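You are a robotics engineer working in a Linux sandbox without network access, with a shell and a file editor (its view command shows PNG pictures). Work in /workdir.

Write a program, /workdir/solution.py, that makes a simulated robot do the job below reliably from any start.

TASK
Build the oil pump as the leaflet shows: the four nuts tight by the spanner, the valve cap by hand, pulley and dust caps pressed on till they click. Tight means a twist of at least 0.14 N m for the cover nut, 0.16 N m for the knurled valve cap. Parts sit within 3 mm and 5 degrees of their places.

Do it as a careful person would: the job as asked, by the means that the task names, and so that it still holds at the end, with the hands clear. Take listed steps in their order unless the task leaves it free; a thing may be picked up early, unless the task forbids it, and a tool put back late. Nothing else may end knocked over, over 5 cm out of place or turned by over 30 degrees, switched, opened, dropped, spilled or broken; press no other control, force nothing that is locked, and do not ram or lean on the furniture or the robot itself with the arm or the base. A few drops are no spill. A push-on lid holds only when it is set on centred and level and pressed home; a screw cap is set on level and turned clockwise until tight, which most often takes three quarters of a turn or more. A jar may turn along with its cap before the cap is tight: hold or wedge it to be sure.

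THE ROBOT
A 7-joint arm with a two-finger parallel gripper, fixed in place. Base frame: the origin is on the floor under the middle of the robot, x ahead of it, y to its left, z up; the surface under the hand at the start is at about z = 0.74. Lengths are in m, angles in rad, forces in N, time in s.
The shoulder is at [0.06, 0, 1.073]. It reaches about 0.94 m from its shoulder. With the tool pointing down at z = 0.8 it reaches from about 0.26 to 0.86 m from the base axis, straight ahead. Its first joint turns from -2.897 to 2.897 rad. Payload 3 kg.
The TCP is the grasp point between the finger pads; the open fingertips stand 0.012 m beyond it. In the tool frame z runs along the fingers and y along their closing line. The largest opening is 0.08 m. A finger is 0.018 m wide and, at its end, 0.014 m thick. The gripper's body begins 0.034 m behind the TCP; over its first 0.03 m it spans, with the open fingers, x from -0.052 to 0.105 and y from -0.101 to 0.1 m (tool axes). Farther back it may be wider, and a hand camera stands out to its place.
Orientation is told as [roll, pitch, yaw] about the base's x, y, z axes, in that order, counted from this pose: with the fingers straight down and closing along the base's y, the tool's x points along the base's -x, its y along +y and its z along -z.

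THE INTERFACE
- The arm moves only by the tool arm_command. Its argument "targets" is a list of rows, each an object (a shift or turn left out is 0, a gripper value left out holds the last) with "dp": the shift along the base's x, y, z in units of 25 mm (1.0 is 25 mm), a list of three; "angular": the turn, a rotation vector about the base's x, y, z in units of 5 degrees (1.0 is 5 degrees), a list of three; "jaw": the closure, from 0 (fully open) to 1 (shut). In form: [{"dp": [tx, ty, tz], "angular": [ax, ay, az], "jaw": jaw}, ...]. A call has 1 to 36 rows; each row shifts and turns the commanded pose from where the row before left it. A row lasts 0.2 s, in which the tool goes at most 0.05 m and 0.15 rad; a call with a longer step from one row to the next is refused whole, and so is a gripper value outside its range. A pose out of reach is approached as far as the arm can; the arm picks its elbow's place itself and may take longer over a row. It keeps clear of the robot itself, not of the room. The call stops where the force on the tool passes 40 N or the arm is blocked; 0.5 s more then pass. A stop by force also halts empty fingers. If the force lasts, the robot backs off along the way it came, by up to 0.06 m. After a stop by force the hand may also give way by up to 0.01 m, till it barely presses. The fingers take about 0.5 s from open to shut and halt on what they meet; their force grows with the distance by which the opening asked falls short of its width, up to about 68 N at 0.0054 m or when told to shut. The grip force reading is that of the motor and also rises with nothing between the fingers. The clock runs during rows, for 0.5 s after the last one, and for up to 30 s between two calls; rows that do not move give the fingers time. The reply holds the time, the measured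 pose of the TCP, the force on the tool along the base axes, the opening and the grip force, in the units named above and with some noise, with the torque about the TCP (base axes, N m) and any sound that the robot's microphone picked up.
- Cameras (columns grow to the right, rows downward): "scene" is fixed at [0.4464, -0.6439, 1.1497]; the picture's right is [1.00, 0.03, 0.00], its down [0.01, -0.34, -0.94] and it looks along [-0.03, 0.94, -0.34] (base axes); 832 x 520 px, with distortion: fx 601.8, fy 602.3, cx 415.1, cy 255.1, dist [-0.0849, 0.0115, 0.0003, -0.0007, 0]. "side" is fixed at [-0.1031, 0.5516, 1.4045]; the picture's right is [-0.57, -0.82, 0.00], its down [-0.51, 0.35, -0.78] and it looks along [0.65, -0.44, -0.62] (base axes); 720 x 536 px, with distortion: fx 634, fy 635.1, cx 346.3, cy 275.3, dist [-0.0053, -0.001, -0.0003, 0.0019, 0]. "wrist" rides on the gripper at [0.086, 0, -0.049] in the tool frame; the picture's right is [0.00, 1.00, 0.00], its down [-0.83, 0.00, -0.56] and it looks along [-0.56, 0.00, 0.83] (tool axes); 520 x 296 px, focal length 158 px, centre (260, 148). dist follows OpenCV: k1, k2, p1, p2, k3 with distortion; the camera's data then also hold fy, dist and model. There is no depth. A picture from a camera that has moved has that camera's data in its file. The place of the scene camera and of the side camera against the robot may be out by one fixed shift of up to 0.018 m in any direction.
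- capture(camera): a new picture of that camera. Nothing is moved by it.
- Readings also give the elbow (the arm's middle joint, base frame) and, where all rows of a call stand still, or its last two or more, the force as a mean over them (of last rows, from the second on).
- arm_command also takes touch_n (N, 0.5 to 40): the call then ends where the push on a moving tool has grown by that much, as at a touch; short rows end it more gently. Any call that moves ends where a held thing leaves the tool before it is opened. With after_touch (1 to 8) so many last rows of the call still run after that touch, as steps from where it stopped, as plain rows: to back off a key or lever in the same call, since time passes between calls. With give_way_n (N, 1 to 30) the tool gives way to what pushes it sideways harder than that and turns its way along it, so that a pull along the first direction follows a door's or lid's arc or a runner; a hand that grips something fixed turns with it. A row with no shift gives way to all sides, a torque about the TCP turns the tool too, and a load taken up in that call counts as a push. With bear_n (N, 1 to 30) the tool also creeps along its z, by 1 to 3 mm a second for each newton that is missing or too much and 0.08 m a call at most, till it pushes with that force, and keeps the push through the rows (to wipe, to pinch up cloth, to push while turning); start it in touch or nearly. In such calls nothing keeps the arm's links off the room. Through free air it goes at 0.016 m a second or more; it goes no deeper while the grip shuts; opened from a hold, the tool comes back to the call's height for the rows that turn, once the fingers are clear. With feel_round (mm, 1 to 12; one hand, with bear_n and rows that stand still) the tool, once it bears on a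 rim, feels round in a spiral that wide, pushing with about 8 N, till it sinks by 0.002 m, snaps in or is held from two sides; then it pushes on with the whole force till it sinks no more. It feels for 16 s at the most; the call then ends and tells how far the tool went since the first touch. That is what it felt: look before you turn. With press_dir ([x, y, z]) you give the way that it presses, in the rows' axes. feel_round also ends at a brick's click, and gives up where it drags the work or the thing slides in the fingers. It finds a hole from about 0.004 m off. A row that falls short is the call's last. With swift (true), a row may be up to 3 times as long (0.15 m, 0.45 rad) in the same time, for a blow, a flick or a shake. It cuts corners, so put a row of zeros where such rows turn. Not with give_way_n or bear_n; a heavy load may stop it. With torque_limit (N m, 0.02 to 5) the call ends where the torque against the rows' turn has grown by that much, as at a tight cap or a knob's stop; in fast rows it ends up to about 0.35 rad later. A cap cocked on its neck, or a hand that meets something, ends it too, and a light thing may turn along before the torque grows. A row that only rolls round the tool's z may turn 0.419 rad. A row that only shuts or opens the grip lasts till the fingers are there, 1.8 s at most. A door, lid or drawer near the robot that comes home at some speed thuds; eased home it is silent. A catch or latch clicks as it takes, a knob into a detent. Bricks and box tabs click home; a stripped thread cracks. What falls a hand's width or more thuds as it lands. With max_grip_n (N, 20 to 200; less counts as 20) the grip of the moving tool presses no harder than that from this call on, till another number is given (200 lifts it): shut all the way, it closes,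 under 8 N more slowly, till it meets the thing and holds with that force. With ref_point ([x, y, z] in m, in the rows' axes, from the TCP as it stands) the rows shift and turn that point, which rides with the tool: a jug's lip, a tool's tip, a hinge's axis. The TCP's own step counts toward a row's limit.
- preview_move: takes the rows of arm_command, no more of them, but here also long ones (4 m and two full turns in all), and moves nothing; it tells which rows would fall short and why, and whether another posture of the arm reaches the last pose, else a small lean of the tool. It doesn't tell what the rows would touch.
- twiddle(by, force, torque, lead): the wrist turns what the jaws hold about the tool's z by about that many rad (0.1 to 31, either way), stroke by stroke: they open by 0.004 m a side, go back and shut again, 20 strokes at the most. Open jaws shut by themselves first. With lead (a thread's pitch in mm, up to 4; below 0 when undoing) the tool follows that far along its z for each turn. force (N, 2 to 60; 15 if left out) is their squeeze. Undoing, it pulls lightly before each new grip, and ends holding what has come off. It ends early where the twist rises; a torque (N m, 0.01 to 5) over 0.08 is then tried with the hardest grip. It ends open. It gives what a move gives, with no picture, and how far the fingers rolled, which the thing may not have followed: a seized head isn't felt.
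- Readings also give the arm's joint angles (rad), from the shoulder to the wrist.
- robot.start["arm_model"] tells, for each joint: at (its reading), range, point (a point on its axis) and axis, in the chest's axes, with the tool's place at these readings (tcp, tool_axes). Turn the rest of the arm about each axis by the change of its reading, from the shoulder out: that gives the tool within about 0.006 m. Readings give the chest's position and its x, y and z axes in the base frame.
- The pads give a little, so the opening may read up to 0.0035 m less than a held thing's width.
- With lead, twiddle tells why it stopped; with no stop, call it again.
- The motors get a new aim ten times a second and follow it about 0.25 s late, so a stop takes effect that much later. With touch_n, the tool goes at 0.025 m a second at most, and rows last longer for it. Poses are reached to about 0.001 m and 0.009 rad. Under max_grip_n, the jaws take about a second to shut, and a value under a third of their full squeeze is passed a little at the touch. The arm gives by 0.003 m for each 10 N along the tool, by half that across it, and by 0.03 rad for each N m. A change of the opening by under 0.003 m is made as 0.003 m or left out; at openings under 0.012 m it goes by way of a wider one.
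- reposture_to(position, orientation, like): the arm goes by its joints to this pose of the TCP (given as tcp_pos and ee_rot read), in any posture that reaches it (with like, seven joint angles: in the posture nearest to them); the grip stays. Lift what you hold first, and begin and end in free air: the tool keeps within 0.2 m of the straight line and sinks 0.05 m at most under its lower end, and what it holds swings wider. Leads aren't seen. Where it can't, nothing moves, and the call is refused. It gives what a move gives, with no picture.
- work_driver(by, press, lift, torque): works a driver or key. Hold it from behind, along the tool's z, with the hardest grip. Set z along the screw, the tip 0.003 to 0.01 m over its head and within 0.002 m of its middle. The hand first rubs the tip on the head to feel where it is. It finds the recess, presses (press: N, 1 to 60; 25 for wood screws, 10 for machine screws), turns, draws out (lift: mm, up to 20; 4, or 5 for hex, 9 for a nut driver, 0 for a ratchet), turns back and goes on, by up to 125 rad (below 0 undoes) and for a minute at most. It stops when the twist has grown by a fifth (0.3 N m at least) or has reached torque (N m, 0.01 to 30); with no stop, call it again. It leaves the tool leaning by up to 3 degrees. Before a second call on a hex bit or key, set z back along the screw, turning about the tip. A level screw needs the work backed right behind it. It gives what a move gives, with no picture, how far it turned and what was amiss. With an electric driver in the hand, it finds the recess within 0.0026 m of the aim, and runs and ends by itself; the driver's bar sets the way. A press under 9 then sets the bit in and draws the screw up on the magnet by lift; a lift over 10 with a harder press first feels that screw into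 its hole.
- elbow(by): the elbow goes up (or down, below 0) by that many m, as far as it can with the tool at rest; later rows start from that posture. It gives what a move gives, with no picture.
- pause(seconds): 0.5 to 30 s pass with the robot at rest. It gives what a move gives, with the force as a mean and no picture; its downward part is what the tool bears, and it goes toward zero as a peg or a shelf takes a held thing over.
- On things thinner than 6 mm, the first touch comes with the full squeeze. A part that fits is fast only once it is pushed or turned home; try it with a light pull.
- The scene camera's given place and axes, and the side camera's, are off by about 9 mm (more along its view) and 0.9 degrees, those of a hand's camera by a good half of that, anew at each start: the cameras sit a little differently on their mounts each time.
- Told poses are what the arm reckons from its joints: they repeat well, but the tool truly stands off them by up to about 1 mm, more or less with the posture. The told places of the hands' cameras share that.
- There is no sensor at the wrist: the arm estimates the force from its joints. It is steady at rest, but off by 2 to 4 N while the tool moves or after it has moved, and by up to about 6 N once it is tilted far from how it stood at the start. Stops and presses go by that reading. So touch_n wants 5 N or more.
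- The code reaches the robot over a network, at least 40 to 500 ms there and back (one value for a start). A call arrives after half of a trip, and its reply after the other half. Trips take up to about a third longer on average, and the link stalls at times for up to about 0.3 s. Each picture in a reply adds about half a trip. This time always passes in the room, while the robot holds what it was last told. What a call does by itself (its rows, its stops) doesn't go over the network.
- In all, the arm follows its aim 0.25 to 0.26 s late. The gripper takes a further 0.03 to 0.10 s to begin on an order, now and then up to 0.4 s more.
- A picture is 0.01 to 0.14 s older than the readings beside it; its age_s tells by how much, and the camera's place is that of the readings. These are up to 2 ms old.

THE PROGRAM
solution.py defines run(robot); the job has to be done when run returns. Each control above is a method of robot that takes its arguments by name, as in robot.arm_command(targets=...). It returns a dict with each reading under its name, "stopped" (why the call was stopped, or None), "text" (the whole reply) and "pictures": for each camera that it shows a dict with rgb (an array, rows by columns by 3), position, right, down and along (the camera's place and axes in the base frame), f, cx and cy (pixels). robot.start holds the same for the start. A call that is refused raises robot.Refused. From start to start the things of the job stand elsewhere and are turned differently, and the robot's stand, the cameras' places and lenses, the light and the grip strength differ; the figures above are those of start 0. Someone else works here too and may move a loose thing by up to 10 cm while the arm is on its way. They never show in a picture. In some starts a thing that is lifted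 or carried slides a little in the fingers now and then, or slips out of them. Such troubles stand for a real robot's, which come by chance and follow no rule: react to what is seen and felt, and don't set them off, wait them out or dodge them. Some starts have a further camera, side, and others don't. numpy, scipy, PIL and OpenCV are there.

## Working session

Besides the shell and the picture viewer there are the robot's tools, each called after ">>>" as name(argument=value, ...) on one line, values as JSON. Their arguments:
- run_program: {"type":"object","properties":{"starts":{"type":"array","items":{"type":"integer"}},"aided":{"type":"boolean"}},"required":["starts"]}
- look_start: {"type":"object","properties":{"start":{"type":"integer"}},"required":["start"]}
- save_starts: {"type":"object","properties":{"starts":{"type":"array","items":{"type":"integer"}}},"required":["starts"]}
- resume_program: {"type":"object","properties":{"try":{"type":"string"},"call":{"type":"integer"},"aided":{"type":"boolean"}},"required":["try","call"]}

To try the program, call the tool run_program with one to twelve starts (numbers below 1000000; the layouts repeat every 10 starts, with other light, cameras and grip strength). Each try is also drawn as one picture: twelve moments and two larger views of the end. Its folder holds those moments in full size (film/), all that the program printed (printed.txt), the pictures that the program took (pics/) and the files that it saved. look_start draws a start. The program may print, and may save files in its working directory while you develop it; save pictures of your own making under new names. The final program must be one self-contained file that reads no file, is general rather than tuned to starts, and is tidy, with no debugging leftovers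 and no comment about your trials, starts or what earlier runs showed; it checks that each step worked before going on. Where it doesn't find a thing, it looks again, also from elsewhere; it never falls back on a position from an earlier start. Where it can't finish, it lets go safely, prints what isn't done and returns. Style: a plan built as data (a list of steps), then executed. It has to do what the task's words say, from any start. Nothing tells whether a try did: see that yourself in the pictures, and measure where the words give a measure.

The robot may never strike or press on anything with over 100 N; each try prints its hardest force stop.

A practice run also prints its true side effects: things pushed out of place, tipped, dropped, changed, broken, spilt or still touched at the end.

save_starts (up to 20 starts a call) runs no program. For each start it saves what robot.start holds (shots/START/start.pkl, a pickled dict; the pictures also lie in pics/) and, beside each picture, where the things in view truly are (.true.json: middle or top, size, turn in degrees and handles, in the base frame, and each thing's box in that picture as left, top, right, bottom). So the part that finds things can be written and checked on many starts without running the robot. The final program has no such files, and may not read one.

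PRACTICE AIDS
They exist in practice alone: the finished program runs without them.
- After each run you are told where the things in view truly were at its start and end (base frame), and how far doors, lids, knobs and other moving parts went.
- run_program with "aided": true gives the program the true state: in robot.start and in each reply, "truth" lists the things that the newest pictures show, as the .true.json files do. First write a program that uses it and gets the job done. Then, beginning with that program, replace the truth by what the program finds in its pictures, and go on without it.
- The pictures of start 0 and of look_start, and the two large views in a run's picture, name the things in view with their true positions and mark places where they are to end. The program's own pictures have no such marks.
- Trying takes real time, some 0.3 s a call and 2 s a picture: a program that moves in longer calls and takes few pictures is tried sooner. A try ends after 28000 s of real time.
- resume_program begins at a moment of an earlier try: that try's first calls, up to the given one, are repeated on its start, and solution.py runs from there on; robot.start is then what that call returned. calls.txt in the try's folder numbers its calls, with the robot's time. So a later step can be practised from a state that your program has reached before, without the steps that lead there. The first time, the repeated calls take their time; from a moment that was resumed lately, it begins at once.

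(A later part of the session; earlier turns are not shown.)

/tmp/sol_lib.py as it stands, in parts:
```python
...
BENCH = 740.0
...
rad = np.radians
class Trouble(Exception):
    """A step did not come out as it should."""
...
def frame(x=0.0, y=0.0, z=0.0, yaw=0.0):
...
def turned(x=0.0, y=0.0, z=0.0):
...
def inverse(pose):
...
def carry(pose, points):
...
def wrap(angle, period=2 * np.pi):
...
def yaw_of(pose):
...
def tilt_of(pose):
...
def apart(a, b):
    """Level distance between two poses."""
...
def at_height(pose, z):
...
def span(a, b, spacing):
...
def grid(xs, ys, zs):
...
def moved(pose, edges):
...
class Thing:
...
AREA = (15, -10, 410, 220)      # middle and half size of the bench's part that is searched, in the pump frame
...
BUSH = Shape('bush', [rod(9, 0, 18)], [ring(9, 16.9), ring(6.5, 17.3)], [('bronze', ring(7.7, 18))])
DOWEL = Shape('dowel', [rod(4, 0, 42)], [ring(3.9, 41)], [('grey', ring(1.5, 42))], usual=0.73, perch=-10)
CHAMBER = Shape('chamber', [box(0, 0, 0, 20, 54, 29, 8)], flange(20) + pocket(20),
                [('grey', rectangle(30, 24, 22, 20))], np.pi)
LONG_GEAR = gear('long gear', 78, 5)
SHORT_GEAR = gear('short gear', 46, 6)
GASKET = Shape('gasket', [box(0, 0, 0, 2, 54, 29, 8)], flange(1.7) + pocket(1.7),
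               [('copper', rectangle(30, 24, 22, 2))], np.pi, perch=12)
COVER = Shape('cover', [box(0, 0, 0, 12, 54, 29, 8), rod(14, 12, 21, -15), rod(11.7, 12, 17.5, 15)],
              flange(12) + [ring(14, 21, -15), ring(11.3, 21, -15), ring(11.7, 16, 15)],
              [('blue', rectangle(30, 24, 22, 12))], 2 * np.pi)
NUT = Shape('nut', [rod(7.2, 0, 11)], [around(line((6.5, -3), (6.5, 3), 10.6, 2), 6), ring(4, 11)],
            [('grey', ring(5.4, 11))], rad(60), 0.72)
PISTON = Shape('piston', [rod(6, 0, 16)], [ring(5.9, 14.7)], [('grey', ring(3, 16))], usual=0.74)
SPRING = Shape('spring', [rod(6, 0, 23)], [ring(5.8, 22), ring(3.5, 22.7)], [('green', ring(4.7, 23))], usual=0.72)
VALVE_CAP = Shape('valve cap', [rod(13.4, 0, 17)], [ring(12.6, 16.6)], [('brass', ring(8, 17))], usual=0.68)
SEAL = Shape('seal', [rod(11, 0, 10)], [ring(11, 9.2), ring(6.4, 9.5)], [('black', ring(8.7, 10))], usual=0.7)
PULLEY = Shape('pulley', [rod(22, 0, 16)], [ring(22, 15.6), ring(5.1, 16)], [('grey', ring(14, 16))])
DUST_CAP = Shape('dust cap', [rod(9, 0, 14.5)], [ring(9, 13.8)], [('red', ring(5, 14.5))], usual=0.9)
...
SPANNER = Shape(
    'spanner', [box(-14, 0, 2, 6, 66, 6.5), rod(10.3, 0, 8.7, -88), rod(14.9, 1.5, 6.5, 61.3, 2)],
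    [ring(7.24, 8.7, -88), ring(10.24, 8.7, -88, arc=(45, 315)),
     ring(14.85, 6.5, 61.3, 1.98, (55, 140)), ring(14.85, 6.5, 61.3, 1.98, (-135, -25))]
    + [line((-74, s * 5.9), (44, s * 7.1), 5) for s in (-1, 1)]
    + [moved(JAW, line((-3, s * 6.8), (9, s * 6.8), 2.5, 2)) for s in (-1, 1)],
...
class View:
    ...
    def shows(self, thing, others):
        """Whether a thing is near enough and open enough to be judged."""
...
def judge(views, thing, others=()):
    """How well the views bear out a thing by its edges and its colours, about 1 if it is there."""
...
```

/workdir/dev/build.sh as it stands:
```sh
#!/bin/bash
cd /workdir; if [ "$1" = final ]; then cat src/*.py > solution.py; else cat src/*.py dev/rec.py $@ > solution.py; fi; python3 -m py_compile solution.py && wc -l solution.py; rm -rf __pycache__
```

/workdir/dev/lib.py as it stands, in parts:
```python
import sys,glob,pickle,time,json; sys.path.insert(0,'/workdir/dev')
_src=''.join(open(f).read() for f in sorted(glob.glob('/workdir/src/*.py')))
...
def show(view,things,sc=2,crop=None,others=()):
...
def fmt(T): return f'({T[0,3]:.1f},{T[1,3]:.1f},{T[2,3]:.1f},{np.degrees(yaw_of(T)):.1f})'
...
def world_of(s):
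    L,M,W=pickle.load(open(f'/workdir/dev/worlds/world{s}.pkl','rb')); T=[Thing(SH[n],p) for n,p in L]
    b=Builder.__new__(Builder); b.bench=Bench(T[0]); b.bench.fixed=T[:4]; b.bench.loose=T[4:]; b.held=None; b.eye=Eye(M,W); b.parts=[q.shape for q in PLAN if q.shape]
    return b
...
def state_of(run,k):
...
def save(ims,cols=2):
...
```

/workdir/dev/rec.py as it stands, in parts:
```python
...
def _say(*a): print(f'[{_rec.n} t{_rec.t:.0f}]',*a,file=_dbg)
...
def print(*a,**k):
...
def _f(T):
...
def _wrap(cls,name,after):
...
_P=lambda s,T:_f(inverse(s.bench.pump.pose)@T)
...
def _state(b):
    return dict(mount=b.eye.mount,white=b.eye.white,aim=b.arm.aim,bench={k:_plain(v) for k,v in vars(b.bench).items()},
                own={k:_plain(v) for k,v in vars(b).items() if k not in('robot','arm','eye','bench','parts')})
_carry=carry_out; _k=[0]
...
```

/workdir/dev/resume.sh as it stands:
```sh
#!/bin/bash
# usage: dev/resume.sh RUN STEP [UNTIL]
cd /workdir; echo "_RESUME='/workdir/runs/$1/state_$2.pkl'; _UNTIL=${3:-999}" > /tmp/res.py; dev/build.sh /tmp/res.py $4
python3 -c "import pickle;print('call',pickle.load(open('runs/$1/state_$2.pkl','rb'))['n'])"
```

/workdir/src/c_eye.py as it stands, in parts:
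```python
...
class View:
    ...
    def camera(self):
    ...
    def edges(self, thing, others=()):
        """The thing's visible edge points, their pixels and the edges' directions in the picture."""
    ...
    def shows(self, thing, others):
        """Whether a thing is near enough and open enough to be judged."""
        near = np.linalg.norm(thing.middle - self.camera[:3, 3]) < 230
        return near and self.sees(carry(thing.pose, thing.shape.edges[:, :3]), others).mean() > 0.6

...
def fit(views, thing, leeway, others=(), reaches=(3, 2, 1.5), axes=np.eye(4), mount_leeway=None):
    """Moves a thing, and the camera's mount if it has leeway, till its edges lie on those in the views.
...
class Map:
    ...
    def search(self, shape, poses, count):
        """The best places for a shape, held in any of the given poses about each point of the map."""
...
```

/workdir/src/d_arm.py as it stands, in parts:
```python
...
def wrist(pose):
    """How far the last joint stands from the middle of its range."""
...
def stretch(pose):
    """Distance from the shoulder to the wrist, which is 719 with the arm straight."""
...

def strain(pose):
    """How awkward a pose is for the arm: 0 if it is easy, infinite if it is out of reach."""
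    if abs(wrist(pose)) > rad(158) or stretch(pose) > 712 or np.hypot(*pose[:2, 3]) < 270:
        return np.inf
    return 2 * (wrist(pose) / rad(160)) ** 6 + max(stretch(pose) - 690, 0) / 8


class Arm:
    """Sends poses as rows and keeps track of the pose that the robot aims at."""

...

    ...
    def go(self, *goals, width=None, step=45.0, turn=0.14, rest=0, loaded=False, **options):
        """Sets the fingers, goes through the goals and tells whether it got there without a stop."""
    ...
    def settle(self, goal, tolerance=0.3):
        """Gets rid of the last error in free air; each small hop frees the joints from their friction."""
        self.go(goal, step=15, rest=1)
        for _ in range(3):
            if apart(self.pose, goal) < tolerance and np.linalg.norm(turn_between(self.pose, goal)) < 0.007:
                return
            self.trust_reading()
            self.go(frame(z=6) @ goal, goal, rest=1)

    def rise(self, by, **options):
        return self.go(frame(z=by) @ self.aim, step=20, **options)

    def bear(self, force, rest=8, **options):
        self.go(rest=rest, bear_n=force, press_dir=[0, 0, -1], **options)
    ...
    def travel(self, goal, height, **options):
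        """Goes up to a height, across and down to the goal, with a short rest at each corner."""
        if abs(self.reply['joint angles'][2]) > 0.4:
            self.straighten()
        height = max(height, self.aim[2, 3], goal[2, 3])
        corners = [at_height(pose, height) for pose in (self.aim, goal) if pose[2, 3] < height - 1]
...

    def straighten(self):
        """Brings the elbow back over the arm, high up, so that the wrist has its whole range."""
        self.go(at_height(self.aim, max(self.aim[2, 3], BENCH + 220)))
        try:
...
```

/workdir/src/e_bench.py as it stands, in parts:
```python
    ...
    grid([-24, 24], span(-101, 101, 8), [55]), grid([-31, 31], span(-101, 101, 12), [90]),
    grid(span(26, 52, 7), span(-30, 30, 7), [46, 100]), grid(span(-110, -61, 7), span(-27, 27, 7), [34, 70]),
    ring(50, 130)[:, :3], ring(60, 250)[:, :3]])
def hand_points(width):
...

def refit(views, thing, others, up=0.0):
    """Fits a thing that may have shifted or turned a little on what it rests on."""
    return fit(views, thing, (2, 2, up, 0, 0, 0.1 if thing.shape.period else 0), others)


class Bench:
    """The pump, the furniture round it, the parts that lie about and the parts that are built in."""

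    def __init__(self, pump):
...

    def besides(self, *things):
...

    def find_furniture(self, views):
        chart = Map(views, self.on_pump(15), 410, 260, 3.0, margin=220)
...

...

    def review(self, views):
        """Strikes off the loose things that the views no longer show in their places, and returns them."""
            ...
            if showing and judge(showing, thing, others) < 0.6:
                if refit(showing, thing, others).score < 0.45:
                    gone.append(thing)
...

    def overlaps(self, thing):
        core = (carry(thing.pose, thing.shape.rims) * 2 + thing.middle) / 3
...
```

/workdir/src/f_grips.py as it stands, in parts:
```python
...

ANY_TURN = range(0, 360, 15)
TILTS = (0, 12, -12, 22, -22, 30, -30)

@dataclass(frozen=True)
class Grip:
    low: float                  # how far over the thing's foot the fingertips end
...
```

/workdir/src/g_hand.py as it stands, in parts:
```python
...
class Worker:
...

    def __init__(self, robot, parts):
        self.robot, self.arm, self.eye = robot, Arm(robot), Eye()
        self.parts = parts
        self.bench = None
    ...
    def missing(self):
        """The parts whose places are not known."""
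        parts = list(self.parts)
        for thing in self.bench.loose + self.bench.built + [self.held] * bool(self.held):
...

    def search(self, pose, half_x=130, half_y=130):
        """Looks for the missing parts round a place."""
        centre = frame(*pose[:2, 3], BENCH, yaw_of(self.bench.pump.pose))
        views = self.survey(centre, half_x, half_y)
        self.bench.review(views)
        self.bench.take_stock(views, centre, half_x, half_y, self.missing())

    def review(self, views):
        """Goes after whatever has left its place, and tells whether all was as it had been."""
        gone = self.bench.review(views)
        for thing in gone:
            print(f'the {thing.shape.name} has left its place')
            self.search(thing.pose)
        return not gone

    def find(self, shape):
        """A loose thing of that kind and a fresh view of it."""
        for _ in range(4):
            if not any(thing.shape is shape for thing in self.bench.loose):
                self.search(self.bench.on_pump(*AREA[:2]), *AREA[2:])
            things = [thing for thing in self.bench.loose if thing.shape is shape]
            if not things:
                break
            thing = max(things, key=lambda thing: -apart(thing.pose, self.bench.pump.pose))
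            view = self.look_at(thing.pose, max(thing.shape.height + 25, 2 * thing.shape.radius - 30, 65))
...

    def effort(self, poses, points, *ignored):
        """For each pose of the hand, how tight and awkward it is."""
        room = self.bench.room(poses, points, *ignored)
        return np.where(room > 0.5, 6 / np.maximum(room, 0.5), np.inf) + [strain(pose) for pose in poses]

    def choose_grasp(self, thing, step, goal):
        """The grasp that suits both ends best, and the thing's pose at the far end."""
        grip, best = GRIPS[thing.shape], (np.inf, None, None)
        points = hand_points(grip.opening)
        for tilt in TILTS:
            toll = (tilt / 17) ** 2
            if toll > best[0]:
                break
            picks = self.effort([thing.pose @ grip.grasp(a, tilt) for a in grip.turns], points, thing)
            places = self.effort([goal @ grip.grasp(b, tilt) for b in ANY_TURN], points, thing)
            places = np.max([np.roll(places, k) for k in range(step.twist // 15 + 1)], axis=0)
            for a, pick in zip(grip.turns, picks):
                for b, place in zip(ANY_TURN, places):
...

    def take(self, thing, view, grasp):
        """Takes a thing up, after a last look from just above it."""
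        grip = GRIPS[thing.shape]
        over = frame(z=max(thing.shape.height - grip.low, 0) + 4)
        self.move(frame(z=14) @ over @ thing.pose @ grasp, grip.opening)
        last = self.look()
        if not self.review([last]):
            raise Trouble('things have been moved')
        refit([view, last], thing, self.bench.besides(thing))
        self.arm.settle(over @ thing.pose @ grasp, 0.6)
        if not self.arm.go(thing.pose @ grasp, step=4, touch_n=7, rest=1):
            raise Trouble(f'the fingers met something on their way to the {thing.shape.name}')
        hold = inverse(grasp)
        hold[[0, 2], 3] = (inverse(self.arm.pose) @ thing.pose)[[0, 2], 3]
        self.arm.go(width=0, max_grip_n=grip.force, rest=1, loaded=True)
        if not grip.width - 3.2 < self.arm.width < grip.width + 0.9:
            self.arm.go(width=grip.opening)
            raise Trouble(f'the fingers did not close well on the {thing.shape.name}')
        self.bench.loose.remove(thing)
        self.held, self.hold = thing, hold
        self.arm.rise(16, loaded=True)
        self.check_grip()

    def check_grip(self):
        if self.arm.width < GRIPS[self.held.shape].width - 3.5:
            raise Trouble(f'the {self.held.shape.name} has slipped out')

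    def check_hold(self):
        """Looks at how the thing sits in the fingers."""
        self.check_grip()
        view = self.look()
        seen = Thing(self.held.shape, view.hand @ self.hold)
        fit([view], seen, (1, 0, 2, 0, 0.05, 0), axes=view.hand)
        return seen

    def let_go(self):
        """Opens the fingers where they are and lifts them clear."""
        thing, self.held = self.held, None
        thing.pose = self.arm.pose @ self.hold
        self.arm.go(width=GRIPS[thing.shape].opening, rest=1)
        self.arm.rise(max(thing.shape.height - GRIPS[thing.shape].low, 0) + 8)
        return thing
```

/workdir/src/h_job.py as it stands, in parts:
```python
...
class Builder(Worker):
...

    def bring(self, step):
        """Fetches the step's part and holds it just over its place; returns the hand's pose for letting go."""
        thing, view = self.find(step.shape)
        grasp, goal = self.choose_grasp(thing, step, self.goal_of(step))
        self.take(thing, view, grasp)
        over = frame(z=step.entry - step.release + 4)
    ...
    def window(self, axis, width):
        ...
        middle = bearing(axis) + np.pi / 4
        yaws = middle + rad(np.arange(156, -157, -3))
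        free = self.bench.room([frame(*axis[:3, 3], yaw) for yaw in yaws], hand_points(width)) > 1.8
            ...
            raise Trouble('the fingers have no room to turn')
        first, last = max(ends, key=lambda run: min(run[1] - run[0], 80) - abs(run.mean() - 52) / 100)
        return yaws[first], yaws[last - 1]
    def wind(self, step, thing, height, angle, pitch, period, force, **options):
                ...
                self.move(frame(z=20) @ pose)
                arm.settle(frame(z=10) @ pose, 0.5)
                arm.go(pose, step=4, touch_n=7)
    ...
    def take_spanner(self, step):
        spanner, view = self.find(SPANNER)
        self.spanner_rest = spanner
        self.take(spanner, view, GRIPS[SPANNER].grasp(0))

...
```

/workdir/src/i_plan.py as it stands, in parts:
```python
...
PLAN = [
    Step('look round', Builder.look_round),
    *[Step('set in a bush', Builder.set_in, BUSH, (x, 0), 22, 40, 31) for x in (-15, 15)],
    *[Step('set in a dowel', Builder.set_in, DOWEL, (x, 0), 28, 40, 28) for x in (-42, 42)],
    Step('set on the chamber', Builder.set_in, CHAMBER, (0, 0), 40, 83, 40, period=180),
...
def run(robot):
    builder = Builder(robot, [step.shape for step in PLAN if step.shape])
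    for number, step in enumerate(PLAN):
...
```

View /workdir/v/a.png

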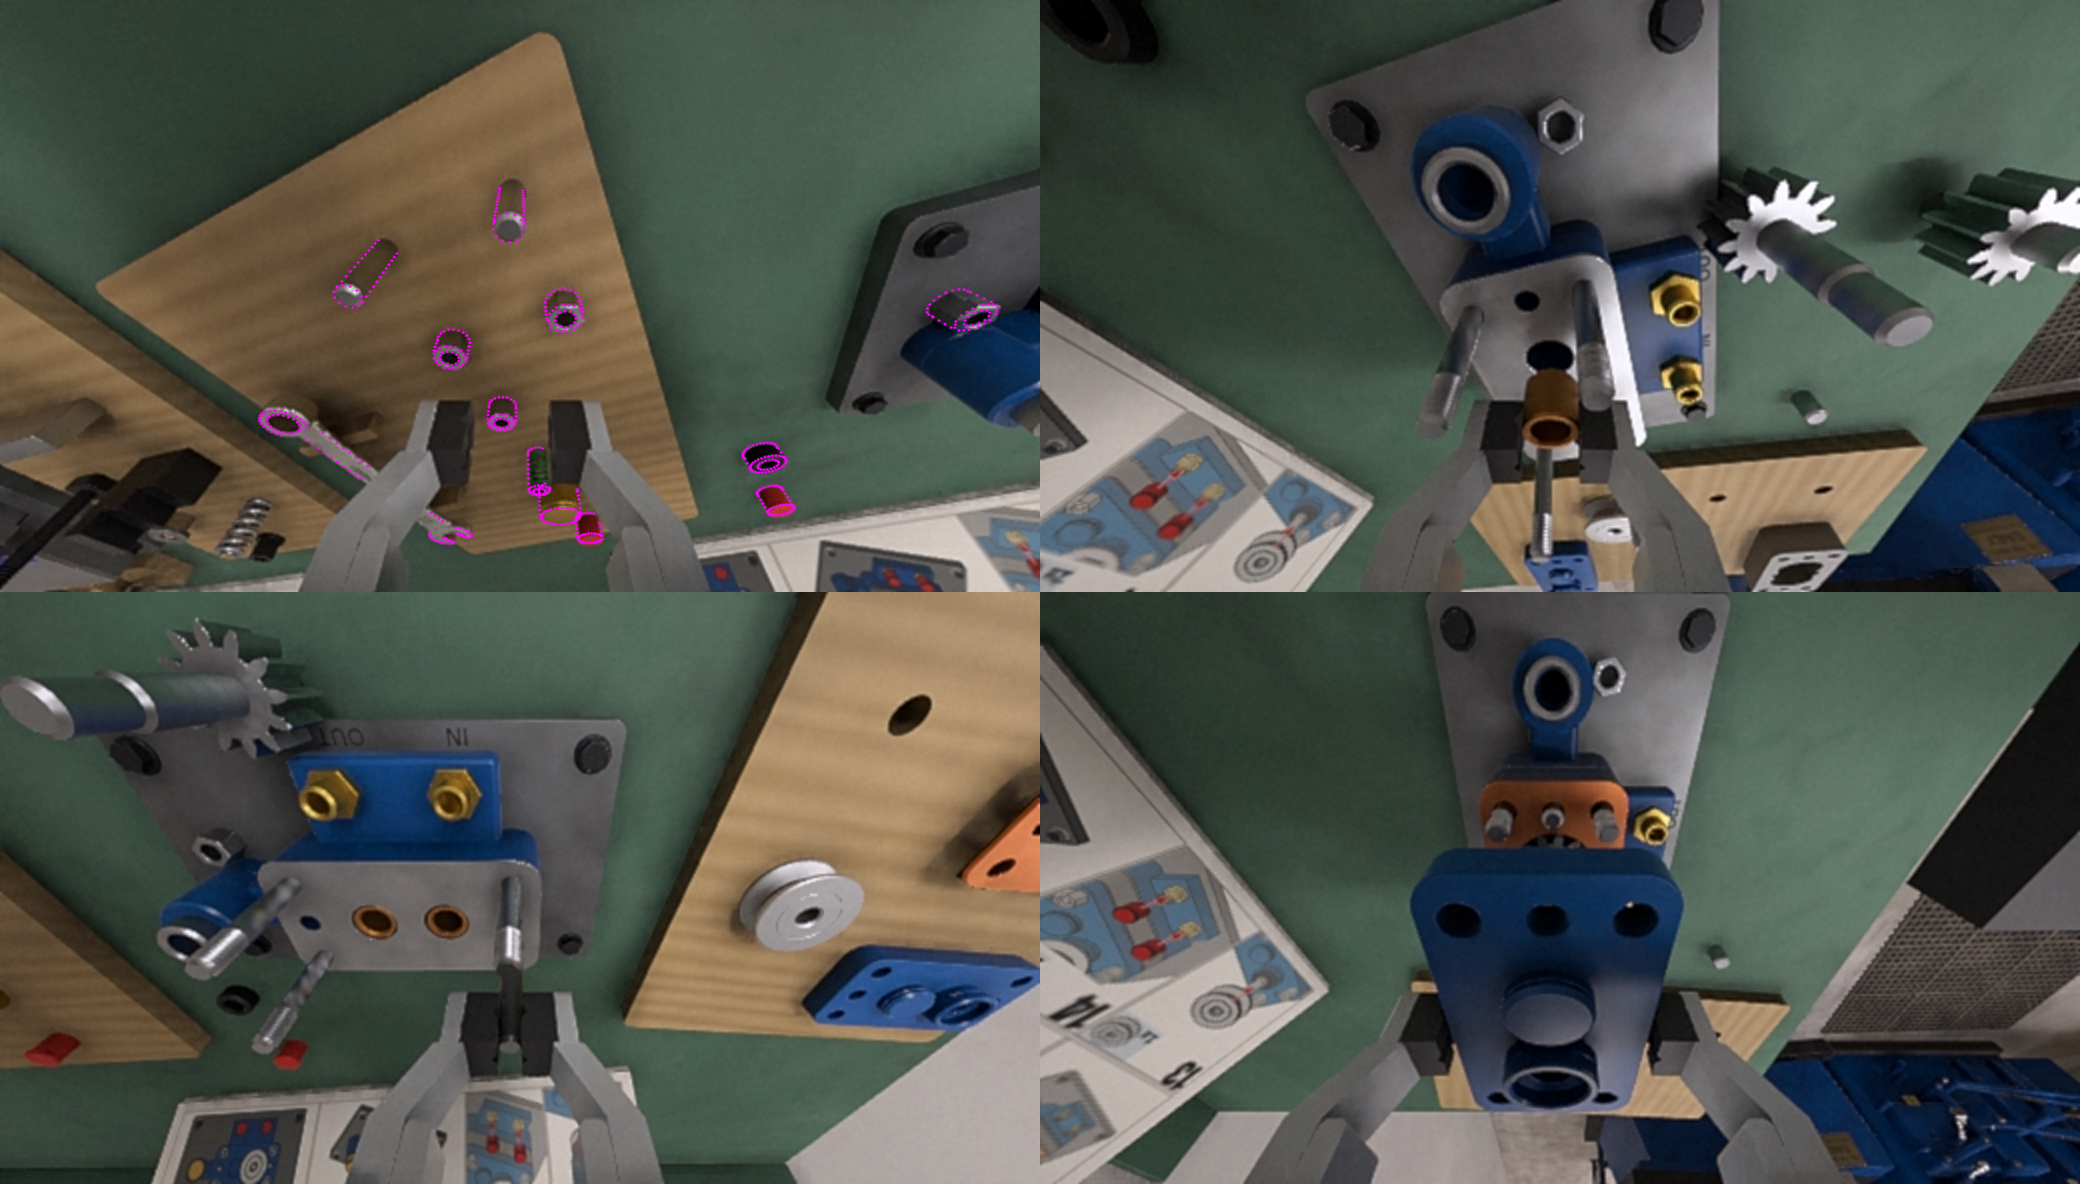

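```bash
cd /workdir && python3 - <<'E'
def sub(p,a,b,n=1):
    s=open(p).read(); assert a in s,(p,a); open(p,'w').write(s.replace(a,b,n))
def cut(p,a,b,new):
    s=open(p).read(); i=s.index(a); j=s.index(b,i); open(p,'w').write(s[:i]+new+s[j:])
import inspect; open('dev/ed.py','w').write('''def sub(p,a,b,n=1):
    p='/workdir/src/'+p; s=open(p).read(); assert a in s,(p,a); open(p,'w').write(s.replace(a,b,n))
def cut(p,a,b,new):
    p='/workdir/src/'+p; s=open(p).read(); i=s.index(a); j=s.index(b,i) if b else len(s); open(p,'w').write(s[:i]+new+s[j:])
''')
E
cat > /tmp/e.py <<'E'
import sys; sys.path.insert(0,'/workdir/dev')
from ed import *
sub('c_eye.py','''        near = np.linalg.norm(thing.middle - self.camera[:3, 3]) < 230
''','''        x, y, z = self.camera[:3, 3] - thing.middle
        near = np.linalg.norm([x, y, z]) < 230 and np.hypot(x, y) < 1.4 * z
''')
sub('e_bench.py','score < 0.45:','score < 0.33:')
sub('e_bench.py','grid(span(-110, -61, 7), span(-27, 27, 7), [34, 70])','grid(span(-107, -64, 7), span(-24, 24, 7), [36, 70])')
cut('e_bench.py','def refit','class Bench','''def refit(views, thing, others, up=0.0):
    """Fits a thing that may have shifted or turned a little on what it rests on."""
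    if tilt_of(thing.pose) > 0.05:
        return fit(views, thing, (2, 2, 1, 0.1, 0.1, 0.1), others)
    return fit(views, thing, (2, 2, up, 0, 0, 0.1 if thing.shape.period else 0), others)


''')
sub('e_bench.py','''    def find_furniture(''','''    def effort(self, poses, points, *ignored):
        """For each pose of the hand, how tight and awkward it is."""
        effort = np.array([strain(pose) for pose in poses])
        for part in np.array_split(np.flatnonzero(effort < np.inf), 1 + len(poses) // 300):
            if len(part):
                room = self.room([poses[k] for k in part], points, *ignored)
                effort[part] += np.where(room > 0.3, 6 / np.maximum(room, 0.3), np.inf)
        return effort

    def free_spots(self, thing):
        """Places on the bare bench with room all round, the best and nearest first."""
        spots = carry(self.pump.pose, grid(span(-140, 200, 15), span(-190, 160, 15), [0]))
        gap = np.min([other.gap(spots + [0, 0, max(other.pose[2, 3] - BENCH, 0) + 1]) for other in self.besides(thing)], 0)
        merit = np.minimum(gap - thing.shape.radius, 38) - np.linalg.norm(spots - thing.pose[:3, 3], axis=1) / 25
        return [frame(*spots[k]) for k in np.argsort(-merit)[:8]]

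    def find_furniture(''')
cut('d_arm.py','def strain','class Arm','''def strain(pose):
    """How awkward a pose is for the arm: 0 if it is easy, infinite if it is out of reach."""
    turn, reach, tilt = abs(wrist(pose)), stretch(pose), tilt_of(pose)
    if turn > rad(155) or reach > 712 or tilt > rad(56) or np.hypot(*pose[:2, 3]) < 270:
        return np.inf
    return 2 * (turn / rad(155)) ** 6 + max(reach - 690, 0) / 8 + (tilt / rad(24)) ** 2


''')
sub('d_arm.py','''        if abs(self.reply['joint angles'][2]) > 0.4:
            self.straighten()
''','')
sub('d_arm.py','''        """Brings the elbow back over the arm, high up, so that the wrist has its whole range."""
''','''        """Brings an elbow that has strayed back over the arm, so that the wrist has its whole range."""
        if abs(self.reply['joint angles'][2]) < 0.5:
            return
''')
cut('f_grips.py','ANY_TURN','@dataclass(frozen=True)\nclass Step','''ANY_TURN, ACROSS = range(0, 360, 15), range(0, 360, 180)


@dataclass(frozen=True)
class Grip:
    low: float                  # how far over the thing's foot the fingertips end
    top: float                  # where its sides end
    width: float
    force: float = 60.0
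    turns: range = ANY_TURN     # the turns of the hand against the thing that give a sound hold, in degrees
    spare: float = 6.0          # how much wider the fingers open
    shifts: tuple = (0,)        # how far from its middle it may be held

    @property
    def opening(self):
        return self.width + self.spare

    def sound(self):
        """Grasps fit for building, each with a toll. A grasp is the hand's pose in the thing's frame."""
        lows = [self.low, self.low + 2.5] if self.top - self.low > 7.4 else [self.low]
        return [(0.5 * (low - self.low) + abs(shift) / 12,
                 frame(shift, 0, low + 12 * np.cos(tilt) + 9 * abs(np.sin(tilt))) @ turned(y=tilt))
                for tilt in rad([0, 12, -12, 22, -22, 30, -30]) for low in lows for shift in self.shifts]

    def rough(self):
        """Grasps that will do for a short way: near the top, slanted, with the pads' edges."""
        return [((x / 4.5) ** 2 + 6 / depth,
                 frame(z=max(self.top - depth / 2, depth / 2 + 0.4)) @ turned(y=tilt) @ frame(x, 0, 12 - depth / 2))
                for tilt in rad(np.arange(-70, 71, 10)) for depth in (5, 8) for x in (0, -3.5, 3.5, -6.5, 6.5)]


PLATE = dict(turns=ACROSS, spare=10, shifts=(0, -15, 15))
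GRIPS = {
    BUSH: Grip(10, 18, 18), DOWEL: Grip(27, 42, 8), LONG_GEAR: Grip(60, 78, 12), SHORT_GEAR: Grip(35, 46, 12),
    CHAMBER: Grip(4, 20, 58, 200, **PLATE), GASKET: Grip(-3, 2, 58, 20, **PLATE), COVER: Grip(2, 12, 58, 200, **PLATE),
    NUT: Grip(2.4, 11, 13, 40, range(30, 390, 60), 7), PISTON: Grip(9, 16, 12, 40), SPRING: Grip(15, 23, 12, 20),
    VALVE_CAP: Grip(3, 17, 26.8, 200), SEAL: Grip(4, 10, 22, 30), PULLEY: Grip(2.5, 16, 44, 200, spare=8),
    DUST_CAP: Grip(2.5, 14.5, 18, 30), SPANNER: Grip(-2, 6, 13.6, 200, range(1), 10)}


def stance(shape, grasp):
    """How a thing so held can be stood on a level top: upright, or leaning too little to fall over."""
    foot, points = shape.solids[0, 4], hand_points(GRIPS[shape].opening)
    for lean in span(0, 0.6 * np.arctan(2 * foot / shape.height), 0.07):
        pose = frame(z=foot * np.sin(lean)) @ turned(*lean * np.cross(grasp[:3, 2], [0, 0, 1]) / np.sin(tilt_of(grasp) + 1e-9))
        if tilt_of(pose @ grasp) < rad(55) and carry(pose @ grasp, points)[:, 2].min() > 0.35:
            return pose
    return None


def rough_grasp(bench, thing):
    """The best grasp for getting a thing out of a corner or off its side."""
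    shape, grip = thing.shape, GRIPS[thing.shape]
    turns = grip.turns if shape.radius > 30 else np.arange(0, 360, 7.5)
    if tilt_of(thing.pose) > 0.1 and shape.radius < 30:
        turns = np.degrees(np.arctan2(thing.pose[2, 1], thing.pose[2, 0])) + np.array([0, 180])
    stances_ = [(toll, grasp, stance(shape, grasp)) for toll, grasp in grip.rough()]
    options = [(toll + 6 * tilt_of(stood) + (min(abs(wrap(a - np.array(grip.turns), 360))) / 20) ** 2, frame(yaw=rad(a)) @ grasp)
               for toll, grasp, stood in stances_ if stood is not None for a in turns]
    tolls, grasps = zip(*options)
    efforts = bench.effort([thing.pose @ grasp for grasp in grasps], hand_points(grip.opening), thing) + tolls
    if efforts.min() == np.inf:
        raise Trouble(f'there is no room to take the {shape.name}')
    return grasps[efforts.argmin()]


def sound_grasp(bench, thing, step, goal):
    """The grasp that suits both ends of a step best and the thing's pose at the far end, or None."""
    grip, least, best = GRIPS[thing.shape], 14.0, None
    points = hand_points(grip.opening)
    for toll, grasp in grip.sound() if tilt_of(thing.pose) < 0.1 else ():
        if toll + 2 * (tilt_of(grasp) / rad(24)) ** 2 + 1.2 > least:
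            continue
        picks = bench.effort([thing.pose @ frame(yaw=rad(a)) @ grasp for a in grip.turns], points, thing)
        places = bench.effort([goal @ frame(yaw=rad(b)) @ grasp for b in ANY_TURN], points, thing)
        places = np.max([np.roll(places, k) for k in range(step.twist // 15 + 1)], axis=0)
        for a, pick in zip(grip.turns, picks):
            for b, place in zip(ANY_TURN, places):
                if (b - a) % step.period == 0 and pick < 6.5 and toll + pick + place < least:
                    least, best = toll + pick + place, (frame(yaw=rad(a)) @ grasp, goal @ frame(yaw=rad(b - a)))
    return best


''')
cut('g_hand.py','    def effort(','    def check_grip','''    def take(self, thing, view, grasp):
        """Takes a thing up, after a last look from just above it."""
        grip = GRIPS[thing.shape]
        over = frame(z=self.depth(thing, thing.pose @ grasp) + 4)
        self.move(frame(z=14) @ over @ thing.pose @ grasp, grip.opening)
        last = self.look()
        if not self.review([last]):
            raise Trouble('things have been moved')
        refit([view, last], thing, self.bench.besides(thing))
        self.arm.settle(over @ thing.pose @ grasp, 0.5)
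        if not self.arm.go(thing.pose @ grasp, step=4, touch_n=7, rest=1):
            raise Trouble(f'the fingers met something on their way to the {thing.shape.name}')
        hold = inverse(grasp)
        hold[[0, 2], 3] = (inverse(self.arm.pose) @ thing.pose)[[0, 2], 3]
        self.arm.go(width=0, max_grip_n=grip.force, rest=1, loaded=True)
        if not grip.width - 3.2 < self.arm.width < grip.width + 2.2:
            self.arm.go(width=grip.opening)
            raise Trouble(f'the fingers did not close well on the {thing.shape.name}')
        self.bench.loose.remove(thing)
        self.held, self.hold = thing, hold
        self.arm.rise(16, loaded=True)
        self.check_grip()

    @staticmethod
    def depth(thing, hand):
        """How far the fingertips reach down past the thing's top."""
        tips = carry(hand, [(-9, 0, -12), (9, 0, -12)])
        return max(carry(thing.pose, thing.shape.rims)[:, 2].max() - tips[:, 2].min(), 0)

    def put_down(self):
        """Stands the held thing on a free spot of the bench."""
        thing, grasp = self.held, inverse(self.hold)
        thing.pose = self.arm.pose @ self.hold
        stood = stance(thing.shape, grasp)
        poses = [spot @ frame(z=0.4, yaw=rad(a)) @ stood @ grasp for spot in self.bench.free_spots(thing) for a in ANY_TURN]
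        efforts = self.bench.effort(poses, hand_points(GRIPS[thing.shape].opening))
        efforts += [abs(wrist(pose) - wrist(self.arm.pose)) / 4 + k / 100 for k, pose in enumerate(poses)]
        goal = poses[efforts.argmin()]
        self.move(frame(z=10) @ goal)
        self.check_grip()
        self.arm.go(goal, step=2, touch_n=6, rest=1)
        self.let_go()
        thing.pose = frame(*thing.pose[:2, 3], BENCH, yaw_of(thing.pose))
        self.bench.loose.append(thing)

    def set_free(self, thing, view):
        """Moves a thing that is hemmed in or lies askew to where it can be taken properly."""
        self.take(thing, view, rough_grasp(self.bench, thing))
        self.put_down()

''')
sub('g_hand.py','self.arm.rise(max(thing.shape.height - GRIPS[thing.shape].low, 0) + 8)','self.arm.rise(self.depth(thing, self.arm.pose) + 8)')
cut('g_hand.py','    def find(','    def take(','''    def visit(self, thing):
        """A fresh view of a thing, or None if things have been moved."""
        self.arm.straighten()
        top = at_height(frame(*thing.middle), carry(thing.pose, thing.shape.rims)[:, 2].max())
        view = self.look_at(top, max(45, 2 * thing.shape.radius - 50))
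        if self.review([view]):
            refit([view], thing, self.bench.besides(thing))
            return view
        return None

    def find(self, shape):
        """A loose thing of that kind and a fresh view of it."""
        for _ in range(4):
            if not any(thing.shape is shape for thing in self.bench.loose):
                self.search(self.bench.on_pump(*AREA[:2]), *AREA[2:])
            things = [thing for thing in self.bench.loose if thing.shape is shape]
            if not things:
                break
            thing = min(things, key=lambda thing: apart(thing.pose, self.bench.pump.pose))
            view = self.visit(thing)
            if view:
                return thing, view
        raise Trouble(f'no {shape.name} is to be seen')

''')
sub('h_job.py','''        thing, view = self.find(step.shape)
        grasp, goal = self.choose_grasp(thing, step, self.goal_of(step))
''','''        for _ in range(3):
            thing, view = self.find(step.shape)
            choice = sound_grasp(self.bench, thing, step, self.goal_of(step))
            if choice:
                break
            self.set_free(thing, view)
        else:
            raise Trouble(f'there is no good hold on the {step.shape.name}')
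        grasp, goal = choice
''')
sub('h_job.py','''    def bring(''','''    def hemmed_in(self):
        """The loose parts that will be out of the hand's reach once the pump has grown."""
        later, found = Bench(self.bench.pump), []
        later.fixed = self.bench.fixed
        for step in self.plan:
            if step.seat:
                found += [thing for thing in self.bench.loose if thing.shape is step.shape and thing not in found
                          and apart(thing.pose, later.pump.pose) < 130
                          and not sound_grasp(later, thing, step, later.on_pump(*step.place, step.release))]
                later.built.append(Thing(step.shape, later.on_pump(*step.place, step.seat)))
        return found

    def clear_pump(self, step):
        for _ in range(8):
            things = self.hemmed_in()
            if not things:
                return
            view = self.visit(things[0])
            if view:
                self.set_free(things[0], view)

    def bring(''')
sub('h_job.py','self.effort(','self.bench.effort(',9)
sub('h_job.py','GRIPS[SPANNER].grasp(0)','frame(z=10)')
sub('h_job.py','        self.spanner_rest = spanner\n','')
sub('h_job.py','np.arange(156, -157, -3)','np.arange(150, -151, -3)')
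sub('h_job.py','run.mean() - 52','run.mean() - 50')
sub('g_hand.py','''robot, parts):''','robot, plan):')
sub('g_hand.py','self.parts = parts','self.plan = plan')
sub('g_hand.py','parts = list(self.parts)','parts = [step.shape for step in self.plan if step.shape]')
sub('i_plan.py','Builder(robot, [step.shape for step in PLAN if step.shape])','Builder(robot, PLAN)')
sub('i_plan.py',"look_round),\n","look_round),\n    Step('move parts out of the corners of the pump', Builder.clear_pump),\n")
E
python3 /tmp/e.py && sed -i "s/b.parts=\[q.shape for q in PLAN if q.shape\]/b.plan=PLAN/" dev/lib.py && sed -i "s/'bench','parts')/'bench','plan')/; /_wrap(Worker,'choose_grasp'/d" dev/rec.py && cat >> dev/rec.py <<'E'
_sg=sound_grasp
def sound_grasp(b,t,st,goal):
    r=_sg(b,t,st,goal); I=inverse(b.pump.pose)
    if b.loose: _say('grasp',r and (_f(I@t.pose@r[0])+' -> '+_f(I@r[1]@r[0])))
    return r
_wrap(Worker,'put_down',lambda s,r:_say('put down',_P(s,s.bench.loose[-1].pose),'hand',_P(s,s.arm.pose)))
E
sed -i "s/^_wrap(Arm,'straighten'.*//" dev/rec.py
cat > dev/t18.py <<'E'
from lib import *
for s in range(10,20):
    b=world_of(s); B=b.bench; txt=''; t0=time.time(); I=inverse(B.pump.pose)
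    def free(t):
        global txt
        txt+=f' FREE {t.shape.name}{fmt(I@t.pose)}'
        try: g=rough_grasp(B,t); txt+=f' {fmt(I@t.pose@g)} t{np.degrees(tilt_of(g)):.0f} x{inverse(g)[0,3]:.0f} r{B.room([t.pose@g],hand_points(GRIPS[t.shape].opening),t)[0]:.1f}'
        except Trouble: txt+=' NO'
        t.pose=B.free_spots(t)[0]; txt+=f'->{fmt(I@t.pose)};'
    for t in b.hemmed_in(): free(t)
    txt+=' | '
    for st in PLAN:
        if not st.seat: continue
        T=[t for t in B.loose if t.shape is st.shape]
        if not T: continue
        t=min(T,key=lambda t:apart(t.pose,B.pump.pose)); P=I@t.pose
        c=sound_grasp(B,t,st,b.goal_of(st))
        if not c: free(t); c=sound_grasp(B,t,st,b.goal_of(st))
        g,goal=c; pts=hand_points(GRIPS[t.shape].opening)
        r=B.room([t.pose@g,goal@g],pts,t); tl=np.degrees(tilt_of(g))
        if r.min()<2.5 or (tl>15 and t.shape is not DUST_CAP): txt+=f' {t.shape.name}({P[0,3]:.0f},{P[1,3]:.0f}) t{tl:.0f} r{r.round(1)};'
        B.loose.remove(t); t.pose=B.on_pump(*st.place,st.seat); B.built.append(t)
    print(s,f'{time.time()-t0:.0f}s',txt)
E
python3 dev/t18.py
```

```text
10 3s  FREE nut(85.9,-23.2,10.0,13.5) (86.3,-26.5,27.4,96.0) t20 x-3 r2.4->(155.7,-87.9,0.0,89.9); | 
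11 2s  |  cover(-285,87) t22 r[6. 6.]; seal(78,-36) t22 r[2.5 3. ];
12 3s  FREE nut(105.8,-0.1,10.0,44.2) (109.2,0.3,25.0,-173.3) t0 x4 r5.7->(140.9,87.1,0.0,90.0); | 
13 1s  |  cover(-285,123) t22 r[6. 6.];
14 2s  |  piston(-48,70) t22 r[9.9 4.5]; seal(71,63) t22 r[2.2 3. ];
15 4s  FREE nut(77.8,-27.0,10.0,50.9) (80.9,-32.8,26.2,118.4) t20 x1 r1.9->(96.5,-117.1,0.0,45.1); |  cover(-281,54) t22 r[6. 6.];
16 4s  FREE spring(-62.7,-9.4,10.0,0.0) (-67.5,-9.4,36.3,180.0) t10 x-0 r2.6->(-66.1,-117.1,0.0,45.0); |  nut(94,-28) t22 r[4.2 6.7];
17 4s  FREE bush(-47.5,-50.7,10.0,0.0) (-51.6,-53.8,34.2,-142.5) t10 x-1 r3.6->(-66.1,101.7,0.0,44.9); | 
18 7s  FREE bush(61.4,32.3,10.0,0.0) (63.4,37.0,34.2,-112.5) t10 x1 r2.7->(67.0,101.7,0.0,45.1); FREE nut(52.7,-43.4,10.0,22.8) (61.4,-46.9,25.2,157.8) t20 x4 r2.5->(-36.5,-131.7,0.0,45.1); | 
19 4s  FREE nut(75.8,-25.1,10.0,-3.6) (78.9,-34.0,25.2,-71.1) t20 x-4 r2.5->(111.3,-117.1,0.0,90.1); |  cover(-289,84) t22 r[6. 6.]; piston(36,67) t22 r[10.   4.5];
```

```bash
cd /workdir && dev/build.sh
```

```text
1510 solution.py
```

>>> run_program(starts=[30], aided=true)

```text
start 30: the program ran to its end; ended at 114 s after 83 calls; force stops 0; side effects: none; picture: runs/033_start30/film.png
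truly, at the start (base frame, m): bronze bush middle [0.61, 0.187, 0.749], turned 179.0 degrees; dowel pin middle [0.356, -0.103, 0.765], turned -85.0 degrees; bronze bush middle [0.646, 0.154, 0.749], turned -109.0 degrees; dowel pin middle [0.361, -0.155, 0.765], turned -85.0 degrees; shaft seal middle [0.582, -0.002, 0.745], turned -87.0 degrees; gear chamber middle [0.353, 0.446, 0.764], turned -96.0 degrees; copper gasket middle [0.452, 0.436, 0.767], turned -96.0 degrees; pump cover middle [0.557, 0.426, 0.764], turned -96.0 degrees; long-shaft gear middle [0.404, 0.104, 0.779], turned -151.0 degrees; short-shaft gear middle [0.325, 0.126, 0.763], turned 132.0 degrees; valve piston middle [0.359, 0.238, 0.748], turned -173.0 degrees; valve spring middle [0.51, -0.141, 0.765], turned -85.0 degrees; cover nut middle [0.406, -0.099, 0.759], turned -85.0 degrees; cover nut middle [0.411, -0.15, 0.759], turned -85.0 degrees; cover nut middle [0.462, 0.058, 0.755], turned 43.0 degrees; cover nut middle [0.46, -0.146, 0.759], turned -85.0 degrees
truly, at the end (base frame, m): bronze bush middle [0.61, 0.187, 0.749], turned 179.0 degrees; dowel pin middle [0.356, -0.103, 0.765], turned -85.0 degrees; bronze bush middle [0.646, 0.154, 0.749], turned -109.0 degrees; dowel pin middle [0.361, -0.155, 0.765], turned -85.0 degrees; shaft seal middle [0.582, -0.002, 0.745], turned -87.0 degrees; gear chamber middle [0.353, 0.446, 0.764], turned -96.0 degrees; copper gasket middle [0.452, 0.436, 0.767], turned -96.0 degrees; pump cover middle [0.557, 0.426, 0.764], turned -96.0 degrees; long-shaft gear middle [0.404, 0.104, 0.779], turned -151.0 degrees; short-shaft gear middle [0.325, 0.126, 0.763], turned 132.0 degrees; valve piston middle [0.359, 0.238, 0.748], turned -173.0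 degrees; valve spring middle [0.51, -0.141, 0.765], turned -85.0 degrees; cover nut middle [0.406, -0.099, 0.759], turned -85.0 degrees; cover nut middle [0.411, -0.15, 0.759], turned -85.0 degrees; cover nut middle [0.462, 0.058, 0.755], turned 43.0 degrees; cover nut middle [0.46, -0.146, 0.759], turned -85.0 degrees
the nut has left its place
move parts out of the corners of the pump: things have been moved
```

```bash
cd /workdir && cat > dev/log.sh <<'E'
#!/bin/bash
# usage: dev/log.sh RUN FROMSTEP TOSTEP
awk -v a=$2 -v b=${3:-99} '/\] == /{for(i=1;i<=NF;i++)if($i=="==")k=$(i+1)} k>=a&&k<=b' /workdir/runs/$1/dbg.txt | sed 's/true-seen/Δ/; s/dyaw -\?0.0 //; s/ tilt 0//; s/stopped in //' | cut -c1-${W:-230}
E
chmod +x dev/log.sh; dev/log.sh 033_start30 0 1; dev/log.sh 033_start30 11
```

```text
[0 t0] == 0 look round (0, 0) cpu 0
[66 t74] == 1 move parts out of the corners of the pump (0, 0) cpu 22
[71 t102] PRINT the nut has left its place
[83 t113] searched (86.4,-23.0,10.0|14.7) missing []
[83 t113] dbg take TypeError("'NoneType' object is not subscriptable")
[83 t113] PRINT move parts out of the corners of the pump: things have been moved
[83 t113] end real 70
```

```bash
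cd /workdir && cat > dev/t21.py <<'E'
from lib import *
b,V=state_of('033_start30',1); B=b.bench
t=min([t for t in B.loose if t.shape is NUT],key=lambda t:apart(t.pose,B.pump.pose))
ims=[]
for c in (68,71):
    v=V[c]; print(judge([v],t,B.besides(t)), v.shows(t,B.besides(t)))
    ims+=[show(v,[t],5,400,others=B.besides(t)),show(v,[t],5,400,others=[Thing(PULLEY,frame(*v.camera[:3,3]-[0,0,30]))])]
save(ims,4)
E
python3 dev/t21.py
```

```text
1.1440216259695342 True
0.2650328092118722 True
```

View /workdir/v/a.png

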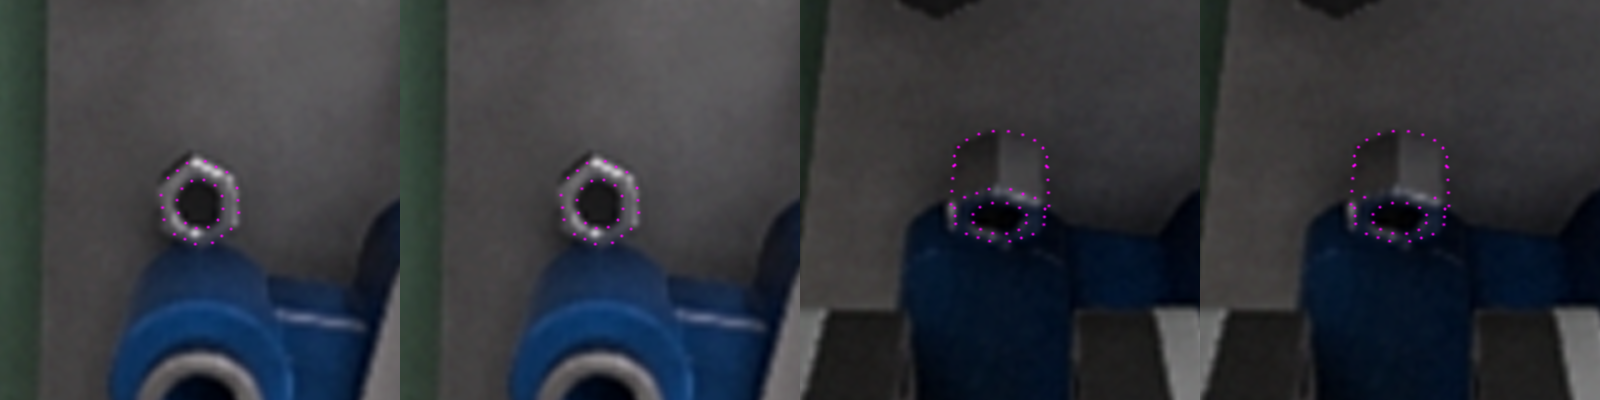

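```bash
cd /workdir && cat > /tmp/e.py <<'E'
import sys; sys.path.insert(0,'/workdir/dev')
from ed import *
cut('e_bench.py','    def review(','    def overlaps','''    def doubtful(self, views, things):
        """Those of the things that the views ought to show in their places, but do not."""
        found = []
        for thing in things:
            others = self.besides(thing)
            showing = [view for view in views if view.shows(thing, others)]
            if showing and judge(showing, thing, others) < 0.4:
                found.append(thing)
        return found

''')
cut('g_hand.py','    def search(','    def find(','''    def search(self, pose, half_x=130, half_y=130):
        """Looks for the missing parts round a place."""
        centre = frame(*pose[:2, 3], BENCH, yaw_of(self.bench.pump.pose))
        views = self.survey(centre, half_x, half_y)
        for thing in self.bench.doubtful(views, self.bench.loose):
            self.bench.loose.remove(thing)
        self.bench.take_stock(views, centre, half_x, half_y, self.missing())

    def visit(self, thing):
        """A view of a loose thing from above; if it has left its place, None after a search for it."""
        top = at_height(frame(*thing.middle), carry(thing.pose, thing.shape.rims)[:, 2].max())
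        view = self.look_at(top, max(45, 2 * thing.shape.radius - 50), 70)
        if refit([view], thing, self.bench.besides(thing)).score > 0.4:
            return view
        print(f'the {thing.shape.name} has left its place')
        self.bench.loose.remove(thing)
        self.search(thing.pose)
        return None

    def unchanged(self, view):
        """Whether the loose things in a view are still in their places; any doubt is looked into."""
        return all(self.visit(thing) for thing in self.bench.doubtful([view], self.bench.loose))

''')
sub('g_hand.py','''            view = self.visit(thing)
            if view:''','''            self.arm.straighten()
            view = self.visit(thing)
            if view and self.unchanged(view):''')
sub('g_hand.py','''        self.move(frame(z=14) @ over @ thing.pose @ grasp, grip.opening)
        last = self.look()
        if not self.review([last]):
            raise Trouble('things have been moved')
''','''        hover = frame(z=14) @ over @ thing.pose @ grasp
        self.move(hover, grip.opening)
        last = self.look()
        if not self.unchanged(last):
            raise Trouble('things have been moved')
        if self.arm.pose is not last.hand:
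            self.move(hover)
''')
E
python3 /tmp/e.py; dev/resume.sh 033_start30 1
```

```text
1511 solution.py
call 66
```

>>> resume_program(try="033_start30", call=66, aided=true)

```text
start 30: the program ran to its end; ended at 426 s after 229 calls; force stops 0; side effects: pump nut is still touched; picture: runs/034_start30/film.png
truly, at the start (base frame, m): bronze bush middle [0.61, 0.187, 0.749], turned 179.0 degrees; dowel pin middle [0.356, -0.103, 0.765], turned -85.0 degrees; bronze bush middle [0.646, 0.154, 0.749], turned -109.0 degrees; dowel pin middle [0.361, -0.155, 0.765], turned -85.0 degrees; shaft seal middle [0.582, -0.002, 0.745], turned -87.0 degrees; gear chamber middle [0.353, 0.446, 0.764], turned -96.0 degrees; copper gasket middle [0.452, 0.436, 0.767], turned -96.0 degrees; pump cover middle [0.557, 0.426, 0.764], turned -96.0 degrees; long-shaft gear middle [0.404, 0.104, 0.779], turned -151.0 degrees; short-shaft gear middle [0.325, 0.126, 0.763], turned 132.0 degrees; valve piston middle [0.359, 0.238, 0.748], turned -173.0 degrees; valve spring middle [0.51, -0.141, 0.765], turned -85.0 degrees; cover nut middle [0.406, -0.099, 0.759], turned -85.0 degrees; cover nut middle [0.411, -0.15, 0.759], turned -85.0 degrees; cover nut middle [0.462, 0.058, 0.755], turned 43.0 degrees; cover nut middle [0.46, -0.146, 0.759], turned -85.0 degrees
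truly, at the end (base frame, m): bronze bush middle [0.485, 0.159, 0.771], turned -151.0 degrees; dowel pin middle [0.485, 0.186, 0.789], turned -108.0 degrees; bronze bush middle [0.485, 0.129, 0.771], turned -48.0 degrees; dowel pin middle [0.485, 0.102, 0.789], turned -102.0 degrees; shaft seal middle [0.582, -0.002, 0.745], turned -87.0 degrees; gear chamber middle [0.486, 0.144, 0.79], turned -90.0 degrees; copper gasket middle [0.486, 0.144, 0.801], turned -90.0 degrees; pump cover middle [0.485, 0.144, 0.812], turned -90.0 degrees; long-shaft gear middle [0.485, 0.159, 0.806], turned -148.0 degrees; short-shaft gear middle [0.485, 0.129, 0.79], turned 130.0 degrees; valve piston middle [0.359, 0.238, 0.748], turned -173.0 degrees; valve spring middle [0.51, -0.141, 0.765], turned -85.0 degrees; cover nut middle [0.406, -0.099, 0.759], turned -85.0 degrees; cover nut middle [0.411, -0.15, 0.759], turned -85.0 degrees; cover nut middle [0.504, 0.102, 0.827], turned 45.0 degrees; cover nut middle [0.46, -0.146, 0.759], turned -85.0 degrees
run down a nut: the nut does not take the thread
```

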